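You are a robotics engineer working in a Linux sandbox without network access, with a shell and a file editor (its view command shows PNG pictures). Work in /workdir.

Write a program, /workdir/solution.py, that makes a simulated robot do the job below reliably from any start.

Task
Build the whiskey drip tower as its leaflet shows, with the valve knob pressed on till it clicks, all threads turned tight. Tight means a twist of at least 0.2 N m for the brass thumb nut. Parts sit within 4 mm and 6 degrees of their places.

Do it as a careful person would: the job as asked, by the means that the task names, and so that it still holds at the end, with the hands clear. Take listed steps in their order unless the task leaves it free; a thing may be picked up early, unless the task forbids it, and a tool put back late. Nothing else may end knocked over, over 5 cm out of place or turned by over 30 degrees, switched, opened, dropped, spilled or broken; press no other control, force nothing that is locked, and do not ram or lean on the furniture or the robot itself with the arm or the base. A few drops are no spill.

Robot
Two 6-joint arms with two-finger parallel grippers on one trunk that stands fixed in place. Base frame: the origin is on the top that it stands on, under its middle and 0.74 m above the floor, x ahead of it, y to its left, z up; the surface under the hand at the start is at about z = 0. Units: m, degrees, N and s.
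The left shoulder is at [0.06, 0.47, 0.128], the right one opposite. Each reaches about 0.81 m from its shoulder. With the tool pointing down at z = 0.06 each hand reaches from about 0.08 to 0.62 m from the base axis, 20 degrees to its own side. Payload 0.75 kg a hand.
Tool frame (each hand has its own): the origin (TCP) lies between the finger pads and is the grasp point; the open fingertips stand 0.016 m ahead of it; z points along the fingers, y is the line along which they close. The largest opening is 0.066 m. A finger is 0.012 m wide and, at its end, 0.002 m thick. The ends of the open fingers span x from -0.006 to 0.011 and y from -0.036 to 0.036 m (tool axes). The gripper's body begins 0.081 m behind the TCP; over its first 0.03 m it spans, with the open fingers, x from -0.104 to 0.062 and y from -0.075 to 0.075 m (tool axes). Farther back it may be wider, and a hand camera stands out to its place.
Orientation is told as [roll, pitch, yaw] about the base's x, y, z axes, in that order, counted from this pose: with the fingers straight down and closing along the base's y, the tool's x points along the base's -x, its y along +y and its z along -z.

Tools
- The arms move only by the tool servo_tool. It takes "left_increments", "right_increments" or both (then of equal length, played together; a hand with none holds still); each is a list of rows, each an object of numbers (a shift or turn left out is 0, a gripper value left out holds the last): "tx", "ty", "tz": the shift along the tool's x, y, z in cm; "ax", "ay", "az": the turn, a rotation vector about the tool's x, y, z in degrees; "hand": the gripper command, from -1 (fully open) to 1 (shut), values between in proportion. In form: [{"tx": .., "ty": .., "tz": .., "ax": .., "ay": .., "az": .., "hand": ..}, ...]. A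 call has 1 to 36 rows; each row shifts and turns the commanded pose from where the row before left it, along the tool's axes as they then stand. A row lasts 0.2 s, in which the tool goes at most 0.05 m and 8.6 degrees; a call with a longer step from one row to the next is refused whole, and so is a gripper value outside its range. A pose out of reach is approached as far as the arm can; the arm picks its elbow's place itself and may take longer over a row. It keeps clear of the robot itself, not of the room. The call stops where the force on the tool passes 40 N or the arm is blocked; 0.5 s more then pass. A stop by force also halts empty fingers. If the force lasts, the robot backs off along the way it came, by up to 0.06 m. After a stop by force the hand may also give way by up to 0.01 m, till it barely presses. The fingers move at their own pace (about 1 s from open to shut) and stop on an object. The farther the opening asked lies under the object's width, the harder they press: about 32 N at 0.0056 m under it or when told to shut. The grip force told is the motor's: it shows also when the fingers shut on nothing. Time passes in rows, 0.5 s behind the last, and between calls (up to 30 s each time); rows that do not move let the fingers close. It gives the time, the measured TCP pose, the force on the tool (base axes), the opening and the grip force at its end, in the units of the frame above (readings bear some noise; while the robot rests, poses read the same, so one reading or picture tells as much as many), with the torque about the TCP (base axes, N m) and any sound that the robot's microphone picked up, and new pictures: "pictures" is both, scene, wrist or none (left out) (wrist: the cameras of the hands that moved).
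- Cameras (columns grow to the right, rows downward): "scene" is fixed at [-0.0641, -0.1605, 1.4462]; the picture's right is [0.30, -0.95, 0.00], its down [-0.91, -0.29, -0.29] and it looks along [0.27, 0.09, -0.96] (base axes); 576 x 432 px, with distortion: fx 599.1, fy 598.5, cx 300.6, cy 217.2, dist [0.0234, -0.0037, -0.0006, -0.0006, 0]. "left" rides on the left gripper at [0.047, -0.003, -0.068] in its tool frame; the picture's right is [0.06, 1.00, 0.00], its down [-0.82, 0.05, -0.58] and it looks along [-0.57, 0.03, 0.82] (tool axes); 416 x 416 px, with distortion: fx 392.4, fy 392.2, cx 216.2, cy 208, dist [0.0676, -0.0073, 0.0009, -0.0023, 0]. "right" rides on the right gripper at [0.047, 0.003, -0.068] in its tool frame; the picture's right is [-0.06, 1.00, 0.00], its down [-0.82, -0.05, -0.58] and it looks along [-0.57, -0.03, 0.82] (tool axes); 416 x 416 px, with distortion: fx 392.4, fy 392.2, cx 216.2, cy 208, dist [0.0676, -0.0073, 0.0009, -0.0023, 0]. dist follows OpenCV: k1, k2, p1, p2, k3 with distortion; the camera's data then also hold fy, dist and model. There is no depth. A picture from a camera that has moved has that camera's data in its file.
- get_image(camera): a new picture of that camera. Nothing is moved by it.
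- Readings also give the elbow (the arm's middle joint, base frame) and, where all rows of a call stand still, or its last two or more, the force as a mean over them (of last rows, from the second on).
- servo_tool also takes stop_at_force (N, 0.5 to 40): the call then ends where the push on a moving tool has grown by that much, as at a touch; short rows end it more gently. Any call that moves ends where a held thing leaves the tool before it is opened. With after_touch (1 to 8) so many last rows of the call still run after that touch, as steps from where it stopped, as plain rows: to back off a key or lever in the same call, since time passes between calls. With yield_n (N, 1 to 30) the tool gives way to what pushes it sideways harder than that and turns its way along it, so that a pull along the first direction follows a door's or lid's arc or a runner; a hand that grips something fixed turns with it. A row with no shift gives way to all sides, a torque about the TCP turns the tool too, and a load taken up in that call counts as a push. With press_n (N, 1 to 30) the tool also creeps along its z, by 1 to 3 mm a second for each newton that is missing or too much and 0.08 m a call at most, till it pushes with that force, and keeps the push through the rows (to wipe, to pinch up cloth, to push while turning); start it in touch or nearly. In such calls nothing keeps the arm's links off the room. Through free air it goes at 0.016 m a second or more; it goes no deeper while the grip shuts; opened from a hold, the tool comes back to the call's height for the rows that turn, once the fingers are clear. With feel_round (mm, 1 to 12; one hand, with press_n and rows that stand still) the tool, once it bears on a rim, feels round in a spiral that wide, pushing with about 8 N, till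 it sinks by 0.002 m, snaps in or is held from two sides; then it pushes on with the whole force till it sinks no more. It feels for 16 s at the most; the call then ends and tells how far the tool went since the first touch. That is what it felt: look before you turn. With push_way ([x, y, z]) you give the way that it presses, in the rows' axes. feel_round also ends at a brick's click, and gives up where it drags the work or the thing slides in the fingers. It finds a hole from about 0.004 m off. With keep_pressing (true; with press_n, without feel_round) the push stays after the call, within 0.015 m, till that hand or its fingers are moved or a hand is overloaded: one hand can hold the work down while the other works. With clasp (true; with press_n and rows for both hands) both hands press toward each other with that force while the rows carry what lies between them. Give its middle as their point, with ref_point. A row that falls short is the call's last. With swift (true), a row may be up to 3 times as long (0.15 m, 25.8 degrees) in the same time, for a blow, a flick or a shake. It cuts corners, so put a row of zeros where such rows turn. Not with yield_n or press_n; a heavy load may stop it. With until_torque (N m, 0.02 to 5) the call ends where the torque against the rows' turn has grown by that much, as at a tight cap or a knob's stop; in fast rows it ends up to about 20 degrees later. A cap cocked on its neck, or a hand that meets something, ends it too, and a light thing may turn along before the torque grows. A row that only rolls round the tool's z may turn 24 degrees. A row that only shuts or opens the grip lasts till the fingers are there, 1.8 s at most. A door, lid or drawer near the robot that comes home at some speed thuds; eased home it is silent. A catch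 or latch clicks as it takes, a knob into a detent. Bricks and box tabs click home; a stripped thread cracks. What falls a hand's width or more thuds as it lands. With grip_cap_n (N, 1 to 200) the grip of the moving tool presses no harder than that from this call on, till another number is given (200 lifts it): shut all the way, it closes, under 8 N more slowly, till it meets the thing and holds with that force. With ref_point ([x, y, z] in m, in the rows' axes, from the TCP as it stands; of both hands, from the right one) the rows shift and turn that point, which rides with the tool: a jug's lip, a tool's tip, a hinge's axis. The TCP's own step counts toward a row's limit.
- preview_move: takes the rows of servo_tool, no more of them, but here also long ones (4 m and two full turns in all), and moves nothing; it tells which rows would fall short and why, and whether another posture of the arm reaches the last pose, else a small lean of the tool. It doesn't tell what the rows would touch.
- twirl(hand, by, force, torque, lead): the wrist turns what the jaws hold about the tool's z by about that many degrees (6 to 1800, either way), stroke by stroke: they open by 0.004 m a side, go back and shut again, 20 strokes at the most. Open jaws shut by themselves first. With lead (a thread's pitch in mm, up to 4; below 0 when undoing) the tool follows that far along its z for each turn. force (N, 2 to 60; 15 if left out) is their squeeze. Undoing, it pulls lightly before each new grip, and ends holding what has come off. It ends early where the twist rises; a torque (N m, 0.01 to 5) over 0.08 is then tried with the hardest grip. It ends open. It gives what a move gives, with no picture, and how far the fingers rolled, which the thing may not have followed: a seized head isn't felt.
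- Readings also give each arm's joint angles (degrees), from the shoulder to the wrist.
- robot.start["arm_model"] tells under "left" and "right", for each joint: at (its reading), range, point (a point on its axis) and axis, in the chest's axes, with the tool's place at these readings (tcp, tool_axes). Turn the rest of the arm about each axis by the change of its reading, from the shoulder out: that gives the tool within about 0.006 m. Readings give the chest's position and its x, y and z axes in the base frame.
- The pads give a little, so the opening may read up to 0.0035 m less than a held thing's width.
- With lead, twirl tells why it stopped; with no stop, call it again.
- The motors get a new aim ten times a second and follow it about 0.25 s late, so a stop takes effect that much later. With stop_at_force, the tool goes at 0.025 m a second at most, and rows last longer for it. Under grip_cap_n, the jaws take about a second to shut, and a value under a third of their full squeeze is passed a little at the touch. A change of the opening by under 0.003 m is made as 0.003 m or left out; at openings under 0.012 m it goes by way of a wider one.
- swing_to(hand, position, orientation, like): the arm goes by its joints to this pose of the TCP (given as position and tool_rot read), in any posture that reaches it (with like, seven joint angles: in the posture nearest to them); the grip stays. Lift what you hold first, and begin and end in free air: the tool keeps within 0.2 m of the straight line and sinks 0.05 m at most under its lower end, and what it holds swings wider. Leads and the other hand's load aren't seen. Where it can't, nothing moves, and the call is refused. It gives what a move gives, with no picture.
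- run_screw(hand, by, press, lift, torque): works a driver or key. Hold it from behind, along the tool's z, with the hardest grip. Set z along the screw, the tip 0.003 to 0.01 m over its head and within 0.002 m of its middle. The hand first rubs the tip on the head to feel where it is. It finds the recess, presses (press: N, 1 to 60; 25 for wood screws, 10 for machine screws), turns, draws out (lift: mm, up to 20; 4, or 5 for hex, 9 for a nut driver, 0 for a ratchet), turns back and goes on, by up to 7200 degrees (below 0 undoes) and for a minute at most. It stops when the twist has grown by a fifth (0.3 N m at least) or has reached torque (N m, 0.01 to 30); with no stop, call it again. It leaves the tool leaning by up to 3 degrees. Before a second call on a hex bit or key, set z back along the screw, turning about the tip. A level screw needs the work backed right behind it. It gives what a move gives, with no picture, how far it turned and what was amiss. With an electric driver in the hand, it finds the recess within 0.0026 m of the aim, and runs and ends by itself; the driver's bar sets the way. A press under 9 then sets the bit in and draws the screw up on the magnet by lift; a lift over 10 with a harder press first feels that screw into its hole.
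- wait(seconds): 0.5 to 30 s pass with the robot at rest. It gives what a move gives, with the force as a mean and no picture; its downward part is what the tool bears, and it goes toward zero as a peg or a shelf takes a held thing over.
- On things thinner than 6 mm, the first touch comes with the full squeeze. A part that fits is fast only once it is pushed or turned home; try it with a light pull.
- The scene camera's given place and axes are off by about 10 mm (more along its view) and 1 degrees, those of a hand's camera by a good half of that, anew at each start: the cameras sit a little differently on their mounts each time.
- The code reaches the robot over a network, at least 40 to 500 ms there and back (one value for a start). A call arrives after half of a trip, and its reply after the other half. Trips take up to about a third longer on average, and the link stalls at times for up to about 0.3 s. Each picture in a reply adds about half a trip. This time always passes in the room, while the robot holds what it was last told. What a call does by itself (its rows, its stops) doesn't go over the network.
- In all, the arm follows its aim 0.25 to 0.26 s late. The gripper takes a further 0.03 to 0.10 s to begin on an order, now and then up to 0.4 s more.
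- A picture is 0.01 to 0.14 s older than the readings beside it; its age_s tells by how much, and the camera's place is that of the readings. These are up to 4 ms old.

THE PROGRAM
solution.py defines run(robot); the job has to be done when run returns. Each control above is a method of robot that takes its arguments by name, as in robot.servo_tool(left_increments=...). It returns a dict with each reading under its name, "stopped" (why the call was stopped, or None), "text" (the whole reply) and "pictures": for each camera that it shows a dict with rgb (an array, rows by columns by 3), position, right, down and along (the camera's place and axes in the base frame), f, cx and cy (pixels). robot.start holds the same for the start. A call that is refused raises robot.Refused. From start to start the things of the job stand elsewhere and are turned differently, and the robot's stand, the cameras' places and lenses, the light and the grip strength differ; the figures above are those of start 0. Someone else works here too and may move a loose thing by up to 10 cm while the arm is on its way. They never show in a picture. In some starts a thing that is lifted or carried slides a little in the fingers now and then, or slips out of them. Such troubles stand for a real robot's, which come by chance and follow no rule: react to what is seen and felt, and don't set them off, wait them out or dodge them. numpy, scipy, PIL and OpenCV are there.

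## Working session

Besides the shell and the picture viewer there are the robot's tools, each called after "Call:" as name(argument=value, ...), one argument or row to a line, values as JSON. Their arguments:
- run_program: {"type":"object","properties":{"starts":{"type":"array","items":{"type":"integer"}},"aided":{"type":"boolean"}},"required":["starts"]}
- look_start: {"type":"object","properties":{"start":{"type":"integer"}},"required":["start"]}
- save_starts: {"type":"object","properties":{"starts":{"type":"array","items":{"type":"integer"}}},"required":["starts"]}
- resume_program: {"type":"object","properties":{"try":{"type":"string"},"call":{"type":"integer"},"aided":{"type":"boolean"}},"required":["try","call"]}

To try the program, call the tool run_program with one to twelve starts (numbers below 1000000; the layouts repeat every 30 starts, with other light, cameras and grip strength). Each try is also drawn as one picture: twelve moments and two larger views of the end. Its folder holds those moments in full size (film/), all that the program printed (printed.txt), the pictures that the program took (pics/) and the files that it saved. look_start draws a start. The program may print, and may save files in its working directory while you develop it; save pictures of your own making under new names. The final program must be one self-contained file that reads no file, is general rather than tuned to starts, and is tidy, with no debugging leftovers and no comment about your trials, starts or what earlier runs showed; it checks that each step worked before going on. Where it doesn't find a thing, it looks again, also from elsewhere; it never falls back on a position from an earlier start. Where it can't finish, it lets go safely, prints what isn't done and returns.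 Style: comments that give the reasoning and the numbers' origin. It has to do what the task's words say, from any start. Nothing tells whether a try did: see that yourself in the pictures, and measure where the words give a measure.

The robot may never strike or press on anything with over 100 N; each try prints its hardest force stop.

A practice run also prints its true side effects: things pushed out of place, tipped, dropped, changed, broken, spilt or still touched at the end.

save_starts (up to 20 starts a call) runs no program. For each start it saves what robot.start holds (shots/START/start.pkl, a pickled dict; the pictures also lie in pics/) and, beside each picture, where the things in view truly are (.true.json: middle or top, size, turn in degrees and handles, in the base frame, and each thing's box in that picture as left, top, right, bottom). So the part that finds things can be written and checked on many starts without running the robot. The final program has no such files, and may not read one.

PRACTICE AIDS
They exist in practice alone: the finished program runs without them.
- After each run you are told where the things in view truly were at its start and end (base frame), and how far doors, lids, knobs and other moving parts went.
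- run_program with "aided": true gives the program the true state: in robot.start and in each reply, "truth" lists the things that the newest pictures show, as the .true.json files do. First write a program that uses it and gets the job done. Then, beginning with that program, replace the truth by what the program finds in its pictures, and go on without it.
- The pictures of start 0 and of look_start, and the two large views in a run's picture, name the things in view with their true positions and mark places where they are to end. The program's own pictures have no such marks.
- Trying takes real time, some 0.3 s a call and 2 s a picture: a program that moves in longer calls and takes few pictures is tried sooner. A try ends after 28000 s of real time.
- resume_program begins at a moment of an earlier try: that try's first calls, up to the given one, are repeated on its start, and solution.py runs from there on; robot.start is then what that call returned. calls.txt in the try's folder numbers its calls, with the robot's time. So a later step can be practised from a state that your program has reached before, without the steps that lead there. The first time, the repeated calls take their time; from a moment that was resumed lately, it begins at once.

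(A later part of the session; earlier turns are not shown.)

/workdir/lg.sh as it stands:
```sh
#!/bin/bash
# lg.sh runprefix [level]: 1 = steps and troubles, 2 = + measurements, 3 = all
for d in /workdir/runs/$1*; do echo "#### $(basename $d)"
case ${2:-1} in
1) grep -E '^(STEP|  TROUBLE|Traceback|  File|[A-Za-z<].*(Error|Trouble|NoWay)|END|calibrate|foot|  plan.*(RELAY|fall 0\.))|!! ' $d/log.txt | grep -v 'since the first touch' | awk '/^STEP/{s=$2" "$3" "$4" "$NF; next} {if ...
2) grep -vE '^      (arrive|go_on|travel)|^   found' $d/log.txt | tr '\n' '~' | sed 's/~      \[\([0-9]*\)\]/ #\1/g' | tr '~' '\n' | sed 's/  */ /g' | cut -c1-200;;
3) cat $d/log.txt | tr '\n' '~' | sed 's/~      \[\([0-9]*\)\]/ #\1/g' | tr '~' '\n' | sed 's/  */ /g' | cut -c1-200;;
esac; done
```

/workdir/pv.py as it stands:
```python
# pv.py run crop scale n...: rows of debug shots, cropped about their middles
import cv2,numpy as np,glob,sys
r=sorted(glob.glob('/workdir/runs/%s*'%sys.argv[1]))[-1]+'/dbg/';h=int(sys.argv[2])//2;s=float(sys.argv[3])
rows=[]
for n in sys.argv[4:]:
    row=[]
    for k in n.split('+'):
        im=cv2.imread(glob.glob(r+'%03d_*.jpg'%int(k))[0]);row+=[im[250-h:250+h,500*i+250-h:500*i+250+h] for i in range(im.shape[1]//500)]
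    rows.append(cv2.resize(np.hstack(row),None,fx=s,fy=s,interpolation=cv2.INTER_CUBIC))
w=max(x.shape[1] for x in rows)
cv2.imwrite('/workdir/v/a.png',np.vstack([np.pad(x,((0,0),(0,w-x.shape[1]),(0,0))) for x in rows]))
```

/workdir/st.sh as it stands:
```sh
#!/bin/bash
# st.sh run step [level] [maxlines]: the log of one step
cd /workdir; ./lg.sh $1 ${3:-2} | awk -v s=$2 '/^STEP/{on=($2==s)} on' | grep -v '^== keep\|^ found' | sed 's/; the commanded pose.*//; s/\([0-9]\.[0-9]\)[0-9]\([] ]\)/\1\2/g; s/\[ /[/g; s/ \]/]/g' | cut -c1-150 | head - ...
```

View /workdir/v/a.png

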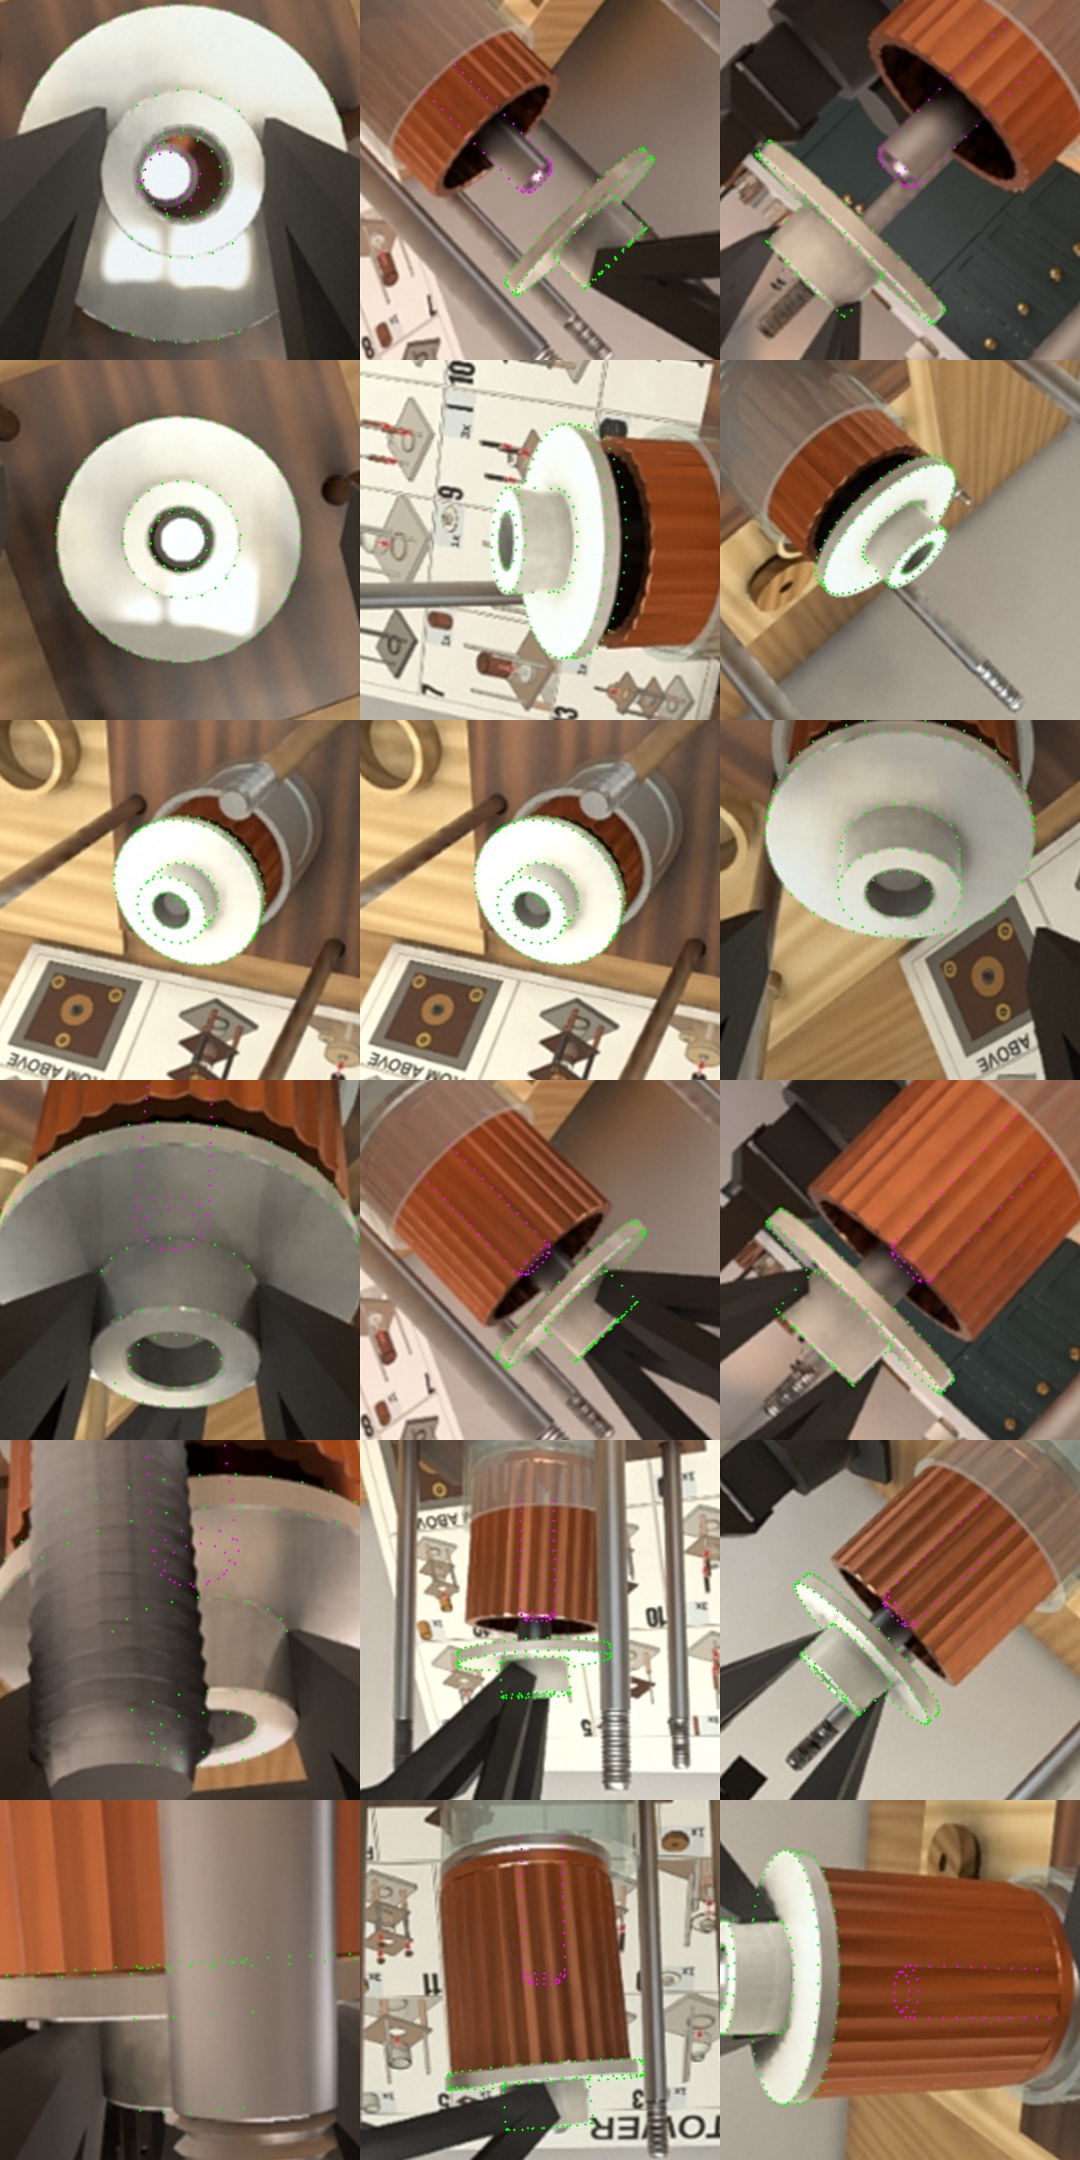

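```bash
cd /workdir && for r in 040_start62 040_start65 040_start67 040_start68 040_start69 040_start73 040_start77 037_start6 035 034 033; do ls -d runs/$r* >/dev/null 2>&1 || continue; echo "## $r"; ./st.sh $r 8 3 400 | grep -E 'plan|measure|go_on|lowered|inspect|gate|press|TROUBLE' | sed 's/seat moved.*//; s/cost.*//' | tail -n +3 | head -26 | tr '\n' ';' | sed 's/  */ /g' | cut -c1-1250; echo; done
```

```text
## 040_start62
 measure: load-entry [-0.4 -1.8 12.2] tilt [0.5 0.3] ; go_on [-0.2 -1.1 0.4] F [0.6 0.3 2.3]; press [0.0 0.4 -8.2] F [1.9 0.2 4.]; lowered to 0.4; inspect [-0.2 -0.2 0.1] tilt 0.9 score 0.7 #63;

## 040_start65
 measure: load-entry [-1.9 2.1 12.1] tilt [0.2 0.4] ; go_on [-0.1 0.1 -0.4] F [0.4 0.4 1.8]; go_on [0.1 0.4 -0.4] F [0. -1.3 3.1]; press [0.2 -0.7 -0.5] F [0.3 -0.2 2.6]; lowered to 1.5; inspect [-0.5 -1.0 -0.4] tilt 1.4 score 0.6 #55;

## 040_start67
 measure: load-entry [-0.8 -0.9 12.3] tilt [0.0 0.0] ; go_on [0.6 0.2 -0.5] F [2.5 8.9 2.]; go_on [0.4 0.3 -2.2] F [2.9 7.7 1.6]; press [0.1 0.4 -2.9] F [1.2 6.8 4.9]; lowered to 0.9; inspect [0.1 0.1 -0.3] tilt 0.5 score 0.7 #46;

## 040_start68
 measure: load-entry [0.3 0.9 12.2] tilt [-0.2 0.2] ; go_on [-2.1 -0.2 -4.2] F [0.1 2.3 7.3]; go_on [-2.6 -0.8 -9.0] F [0.5 2.7 11.5]; press [-0.3 -0.6 -0.0] F [-0.2 -1.6 5.6]; press [0.3 0.2 0.] F [0.9 3.2 10.]; lowered to 6.9; measure: load-entry [1.5 -4.1 9.8] tilt [0.1 0.3] ; measure: load-entry [1.3 -4.2 9.8] tilt [0.2 0.1] ; go_on [-0.9 -0.1 -0.6] F [-0.5 1.4 0.3]; go_on [-2.3 -0.3 -4.5] F [-1.4 1.1 6.]; press [0.1 0.1 0.] F [-0.2 1.6 4.6]; press [1.0 0.6 -0.2] F [-1.4 3.3 9.7]; lowered to 5.8; inspect [2.0 -0.2 5.2] tilt 3.1 score 0.8 #59; inspect [-1.4 2.9 3.6] tilt 4.8 score 0.4 #60; TROUBLE the drip spreader is not on its seat; inspect [-0.9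 1.5 6.6] tilt 3.5 score 0.7 #61; plan left lean -24 w 24.0 ; go_on [0.3 -0.2 -3.0] F [0.4 -0.7 1.7]; measure: load-entry [0.6 -0.5 10.3] tilt [-0.8 -0.2] ; go_on [0.5 0.1 -1.7] F [5.4 -6. 1.9]; go_on [1.1 0.7 -5.5] F [4.6 -5.4 3.1]; press [-0.9 -0.3 -0.3] F [3.9 -4.6 2.2]; press [-0.4 -0.3 -0.4] F [3.3 -3.6 7.1]; lowered to 5.3; measure: load-entry [-0.9 0.0 9.5] tilt [-0.2 0.0] ;

## 040_start69

## 040_start73
 measure: load-entry [-0.4 -0.5 12.5] tilt [-0.8 -0.4] ; go_on [0.9 -0.9 0.0] F [0. 0.4 1.4]; press [0.9 1.1 -9.1] F [2.1 -0.6 9.5]; lowered to -0.2; inspect [-0.3 -0.5 -0.4] tilt 0.3 score 0.6 #59;

## 040_start77

## 037_start6

## 035

## 034

## 033
```

```bash
cd /workdir; ./st.sh 041_start101 7 3 44; echo ------; ./st.sh 041_start112 8 3 75
```

```text
STEP 7 spice basket t=1058
 plan basket right lean -72 w 49.4 cost 2.2 fall 0.007 from [169.5 -237.0 -0.8] 
 refit [0.4 -0.3 0.3] z -0.5 tilt 0.1 score 0.7 0.7 #38
 refit [-1.0 0.6 0.7] z 0.2 tilt 0.3 score 0.7 0.7 #39
 arrive [-0.7 0.2 2.0]
 arrive [0.9 0.2 0.1]
 arrive [1.5 -0.9 -0.2]
 go_on [-0.0 -0.3 -0.2] F [-2.2 3.2 -2.7]
 gripped 47.7 32.2 [0.7 0.5 0.6]
 in hand [0.9 0.3 0.1] [-0.0 0.0 -0.] score 0.7 0.7 0 #40
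 arrive [-0.7 -0.6 7.7]
 arrive [0.6 1.3 4.4]
 measure: load-entry [-0.1 -0.1 7.6] tilt [0.0 0.6] seat moved [-0.3 -1.3 -0.6] scores 0.8 0.6 [35, -40, -141] #41
 arrive [-1.4 0.0 -2.5]
 arrive [1.2 -0.4 -0.6]
 arrive [-0.4 -0.5 0.6]
 arrive [-1.3 -0.6 -0.8]
 go_on [-1.6 -1.1 -3.4] F [-0.9 1.2 7.]
 edge [-0.3 0.7 -0.6] F [0.9 0.6 1.3]
 edge [0.6 -0.3 1.7] F [0.3 0.2 1.2]
 edge [-1.4 -0. 0.0] F [0.1 0.5 1.]
 edge [-0.4 0.9 -0.4] F [-0.4 1. 1.7]
 go_on [-1.0 0.0 -0.0] F [-0.1 0. 1.1]
 go_on [-0.8 -1.1 0.4] F [0. 0. 1.1]
 go_on [-0.5 -1.4 0.1] F [-0.2 -1.5 1.1]
 lowered to 2.3
 inspect [0. 0. 0.] tilt 0.0 score 0.0 #42
 inspect [0.9 0.0 0.3] tilt 0.7 score 0.4 #43
 TROUBLE the spice basket is not on its seat
STEP 7 spice basket t=1180
 tower [0.0 0.2 0.] yaw 0.0 1532
 inspect [-0.1 -0.8 -0.6] tilt 2.0 score 0.4 #44
 TROUBLE the spice basket is nowhere to be seen
STEP 7 spice basket t=1482
 tower [-0.1 -0.0 0.] yaw 0.0 1517
 inspect [0.2 -0.7 -1.5] tilt 1.8 score 0.4 #45
 TROUBLE the spice basket is nowhere to be seen
STEP 7 spice basket t=1794
 tower [0.2 -0.0 0.] yaw -0.0 1473
 inspect [0.0 -0.7 0.2] tilt 2.0 score 0.4 #46
 TROUBLE the spice basket is nowhere to be seen
STEP 7 spice basket t=2105
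 tower [-0.0 -0.2 0.] yaw -0.0 1511
 inspect [-0.0 -0.4 -1.9] tilt 1.9 score 0.4 #47
------
STEP 8 drip spreader t=1090
 tower [0.2 -0.1 0.] yaw -0.1 1590
 plan spreader right lean 44 w 24.0 cost 0.6 fall 0.0 from [170.5 -382.7 5.5] 
 refit [0.6 -0.8 -1.1] z 4.4 tilt 10.6 score 0.8 0.8 #44
 refit [-0.3 0.4 0.6] z 5.0 tilt 10.8 score 0.7 0.7 #45
 arrive [-0.7 -0.6 0.4]
 arrive [0.9 -0.0 1.2]
 go_on [-5.9 3.2 -9.9] F [0.5 -0.5 1.7]
 arrive [-5.9 2.7 -10.7]
 arrive [-5.7 3.2 -9.4]
 arrive [-6.5 2.6 -9.0]
 arrive [-5.3 2.1 -9.9]
 gripped 0.0 25.5 [5.0 -1.7 9.7]
 TROUBLE the fingers did not close on the drip spreader as they should
STEP 8 drip spreader t=1131
 tower [-0.3 -0.1 0.] yaw 0.1 1680
 plan spreader right lean -38 w 24.0 cost 1.1 fall 0.0 from [170.3 -383.1 5.2] 
 refit [-0.0 -0.0 -1.0] z 4.2 tilt 10.2 score 0.7 0.7 #46
 refit [0.1 -0.0 0.7] z 5.0 tilt 10.6 score 0.8 0.8 #47
 arrive [-2.5 1.9 -5.7]
 arrive [-2.4 1.3 -4.3]
 arrive [-2.5 2.1 -4.9]
 arrive [-1.6 1.4 -4.7]
 go_on [-12.2 10.1 -29.1] F [0.4 0.3 1.4]
 arrive [-11.7 9.6 -29.5]
 arrive [-11.7 9.6 -29.5]
 arrive [-11.7 9.6 -29.5]
 arrive [-11.7 9.6 -29.5]
 gripped 0.0 25.5 [11.7 -9.6 29.5]
 TROUBLE the fingers did not close on the drip spreader as they should
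STEP 8 drip spreader t=1201
 tower [0.3 0.0 0.] yaw -0.0 1675
 plan spreader right lean 24 w 24.0 cost 2.8 fall 0.0 from [170.2 -383.1 4.1] 
 refit [0.2 0.0 -0.0] z 4.1 tilt 10.2 score 0.7 0.7 #48
 refit [0.0 -0.0 0.2] z 4.4 tilt 10.2 score 0.8 0.8 #49
 arrive [-1.6 2.8 -17.5]
 arrive [-4.5 4.2 -15.5]
 arrive [-4.9 2.9 -15.8]
 arrive [-5.2 3.8 -16.0]
 go_on [-10.9 8.5 -43.0] F [1. 0.4 0.5]
 arrive [-11.8 8.2 -41.2]
 arrive [-11.8 8.2 -41.2]
 arrive [-11.8 8.2 -41.2]
 arrive [-11.8 8.2 -41.2]
 gripped 0.0 25.7 [11.8 -8.5 41.1]
 TROUBLE the fingers did not close on the drip spreader as they should
STEP 8 drip spreader t=1275
 tower [-0.2 0.2 0.] yaw -0.0 1611
 plan spreader right lean -24 w 24.0 cost 3.9 fall 0.0 from [170.3 -383.1 4.0] 
 refit [0.2 -0.1 -0.2] z 3.8 tilt 10.1 score 0.8 0.8 #50
 refit [0.0 0.1 1.3] z 5.1 tilt 10.5 score 0.8 0.7 #51
 arrive [-4. 1.8 -14.0]
 arrive [-4.4 2.0 -15.3]
 arrive [-3.8 3.3 -14.8]
 arrive [-3.2 4.2 -15.2]
 go_on [-8.7 8.8 -42.3] F [2.3 1.8 -0.8]
 arrive [-8.6 9.2 -42.4]
 arrive [-8.6 9.2 -42.4]
 arrive [-8.6 9.2 -42.4]
 arrive [-8.6 9.2 -42.4]
 gripped 0.0 26.0 [8.8 -8.9 42.5]
 TROUBLE the fingers did not close on the drip spreader as they should
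STEP 8 drip spreader t=1346
 tower [0.6 -0.2 0.] yaw -0.1 1651
 plan spreader right lean 50 w 24.0 cost 4.4 fall 0.0 from [170.5 -383.2 4.1] 
 refit [0.4 -0.3 0.3] z 4.4 tilt 10.5 score 0.7 0.7 #52
 refit [-0.0 0.3 0.3] z 4.8 tilt 10.6 score 0.7 0.7 #53
 arrive [-0.6 0.1 0.9]
 arrive [-0.2 0.1 -0.0]
 go_on [-0.7 -0.4 0.1] F [1.2 -1.2 0.9]
 gripped 22.6 33.0 [0.5 0.4 -0.3]
 in hand [-0.1 -0.0 0.1] [-0.0 -0.1 -0.0] score 0.7 0.7 0 #54
 arrive [1.4 -2.4 4.8]
 arrive [-0.4 0.9 0.5]
 measure: load-entry [0.7 -2.7 11.8] tilt [0. 0.5] seat moved [-0.6 2.3 -0.3] scores 0.7 0.7 [96, -59, -140] #55
```

```bash
cd /workdir && ./st.sh 041_start113 8 3 22; echo -----; ./st.sh 041_start108 13 3 120 | grep -v 'free\|arrive' | head -50
```

```text
STEP 8 drip spreader t=1010
 plan spreader right lean 31 w 24.0 cost 0.6 fall 0.0 from [317.7 -451.5 0.4] 
 refit [1.1 0.7 -1.2] z -0.9 tilt 0.5 score 0.7 0.7 #43
 refit [-0.2 0.0 0.0] z -0.8 tilt 0.7 score 0.8 0.8 #44
 arrive [-0.9 -0.4 -0.2]
 arrive [1.3 -0.3 -0.8]
 arrive [0.2 0.2 -0.4]
 go_on [0.2 0.0 -1.1] F [0.4 -0.4 1.1]
 gripped 0.0 23.8 [-0.5 -0.2 0.6]
 TROUBLE the fingers did not close on the drip spreader as they should
STEP 8 drip spreader t=1037
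 tower [0.2 -0.8 0.] yaw 0.0 1191
 plan spreader right lean -24 w 24.0 cost 0.9 fall 0.0 from [265.7 -472.7 -1.2] 
 refit [0.4 0.6 0.3] z -0.8 tilt 0.9 score 0.8 0.8 #45
 refit [0.1 -0.2 -1.0] z -1.9 tilt 0.9 score 0.8 0.7 #46
 arrive [0.0 -0.1 0.1]
 go_on [-1.1 0.1 0.7] F [-0.4 0.7 2.3]
 gripped 22.7 29.7 [0.7 -0.6 -1.1]
 in hand [-0.0 0.2 -0.6] [-0.2 -0.0 0.1] score 0.7 0.7 0 #47
 arrive [-0.1 -1.1 0.2]
 measure: load-entry [0.4 -2.0 12.0] tilt [-0.1 0.4] seat moved [-0.4 2.0 -0.0] scores 0.7 0.6 [71, -40, -121] #48
 arrive [-0.3 0.7 0.9]
-----
STEP 13 brass thumb nut t=1474
 plan nut left lean -44 w 25.6 cost 0.4 fall 0.0 from [363.5 203.8 6.9] 
 refit [-1.0 -0.8 -0.3] z 6.6 tilt 0.6 score 0.8 0.8 #73
 refit [0.5 -0.2 -1.0] z 5.6 tilt 0.1 score 0.4 0.1 #74
 MOVED
 plan nut left lean -44 w 25.6 cost 0.5 fall 0.0 from [260.2 -51.7 -0.4] 
 refit [0.5 0.1 -0.0] z -0.5 tilt 1.1 score 0.8 0.8 #75
 refit [-0.4 0.4 1.1] z 0.7 tilt 1.6 score 0.7 0.7 #76
 go_on [-0.4 -0.2 0.7] F [-1.4 3.3 2.3]
 gripped 24.8 32.7 [0.7 -0.2 -0.3]
 in hand [0.0 -0.0 0.8] [0.1 0.0 -0.1] score 0.7 0.7 0 #77
 measure: load-entry [-1. -0.1 11.] tilt [-0.2 -0.0] seat moved [0.1 0.4 0.6] scores 0.8 0.7 [-17, 100, 0] #78
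 go_on [-0.2 0.4 0.0] F [4.7 -7.1 1.8]
 press [-0.6 0.5 -5.8] F [4.8 -7.6 4.4]
 lowered to 0.2
 inspect [0.6 -0.3 -0.7] tilt 0.6 score 0.6 #79
 strokes left -44 span 97
 nut [0.4 0.0 -0.1] z 236.8 gap 7.1 0.6 0.6 #80
 go_on [-0.5 -1.2 0.7] F [0.4 -0.2 3.]
 back [0.6 0.2 0.7]
 back [-0.7 0.3 -0.1]
 back [1.0 0.7 0.3]
 nut [-0.5 0.5 0.5] z 237.4 gap 7.8 0.7 0.5 #81
 swing [-0.0 0.2 1.1] w 24.4 twist 0.1 [-4.3 1.6 -3.6]
 back [0.7 0.2 0.7]
 nut [-0.1 -0.0 -0.3] z 237.1 gap 7.4 0.7 0.5 #82
 swing [-0.4 -0.4 0.5] w 24.4 twist 0.1 [-7.3 4.9 -0.1]
 back [-0.0 -0.2 -0.5]
 nut [-0.0 0.0 -0.2] z 236.9 gap 7.2 0.7 0.5 #83
 swing [-0.3 -0.1 -0.4] w 24.8 twist 0.2 [-5.9 3.1 -0.3]
 back [-0.1 -1.2 -0.2]
 nut [-0.2 0.1 -0.5] z 236.4 gap 6.9 0.7 0.5 #84
 swing [-0.7 -0.3 -0.3] w 24.7 twist 0.1 [-4.1 2.1 -0.3]
 back [0.6 0.7 -0.3]
 nut [0.5 -0.3 -0.1] z 236.2 gap 5.9 0.7 0.5 #85
 swing [-0.2 -0.7 -0.1] w 24.3 twist 0.1 [-5.6 3.8 -0.6]
 back [0.5 -0.3 0.8]
 nut [-0.1 0.0 -0.6] z 235.5 gap 5.9 0.7 0.6 #86
 swing [-0.4 -1.0 0.3] w 24.4 twist 0.1 [-5.9 3.1 -1.1]
 back [-0.0 -0.8 -0.2]
 nut [-0.0 0.1 0.0] z 235.5 gap 5.6 0.7 0.5 #87
 swing [-0.9 -2.0 -0.2] w 24.9 twist 0.1 [-5.2 2. 0.2]
 back [-0.2 -0.6 -0.2]
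 nut [0.4 1.1 -0.4] z 235.1 gap 5.0 0.7 0.5 #88
 swing [-0.8 -1.4 -0.5] w 24.6 twist 0.2 [-3.5 0.6 -0.5]
 back [0.1 -0.6 -0.1]
 nut [0.5 1.2 -0.4] z 234.7 gap 4.6 0.7 0.5 #89
 swing [-1.1 -2.2 -0.2] w 24.3 twist 0.1 [-3.5 1.8 -2.9]
 back [0.2 -0.6 -0.2]
 nut [0.4 1.2 -0.1] z 234.5 gap 4.2 0.7 0.5 #90
```

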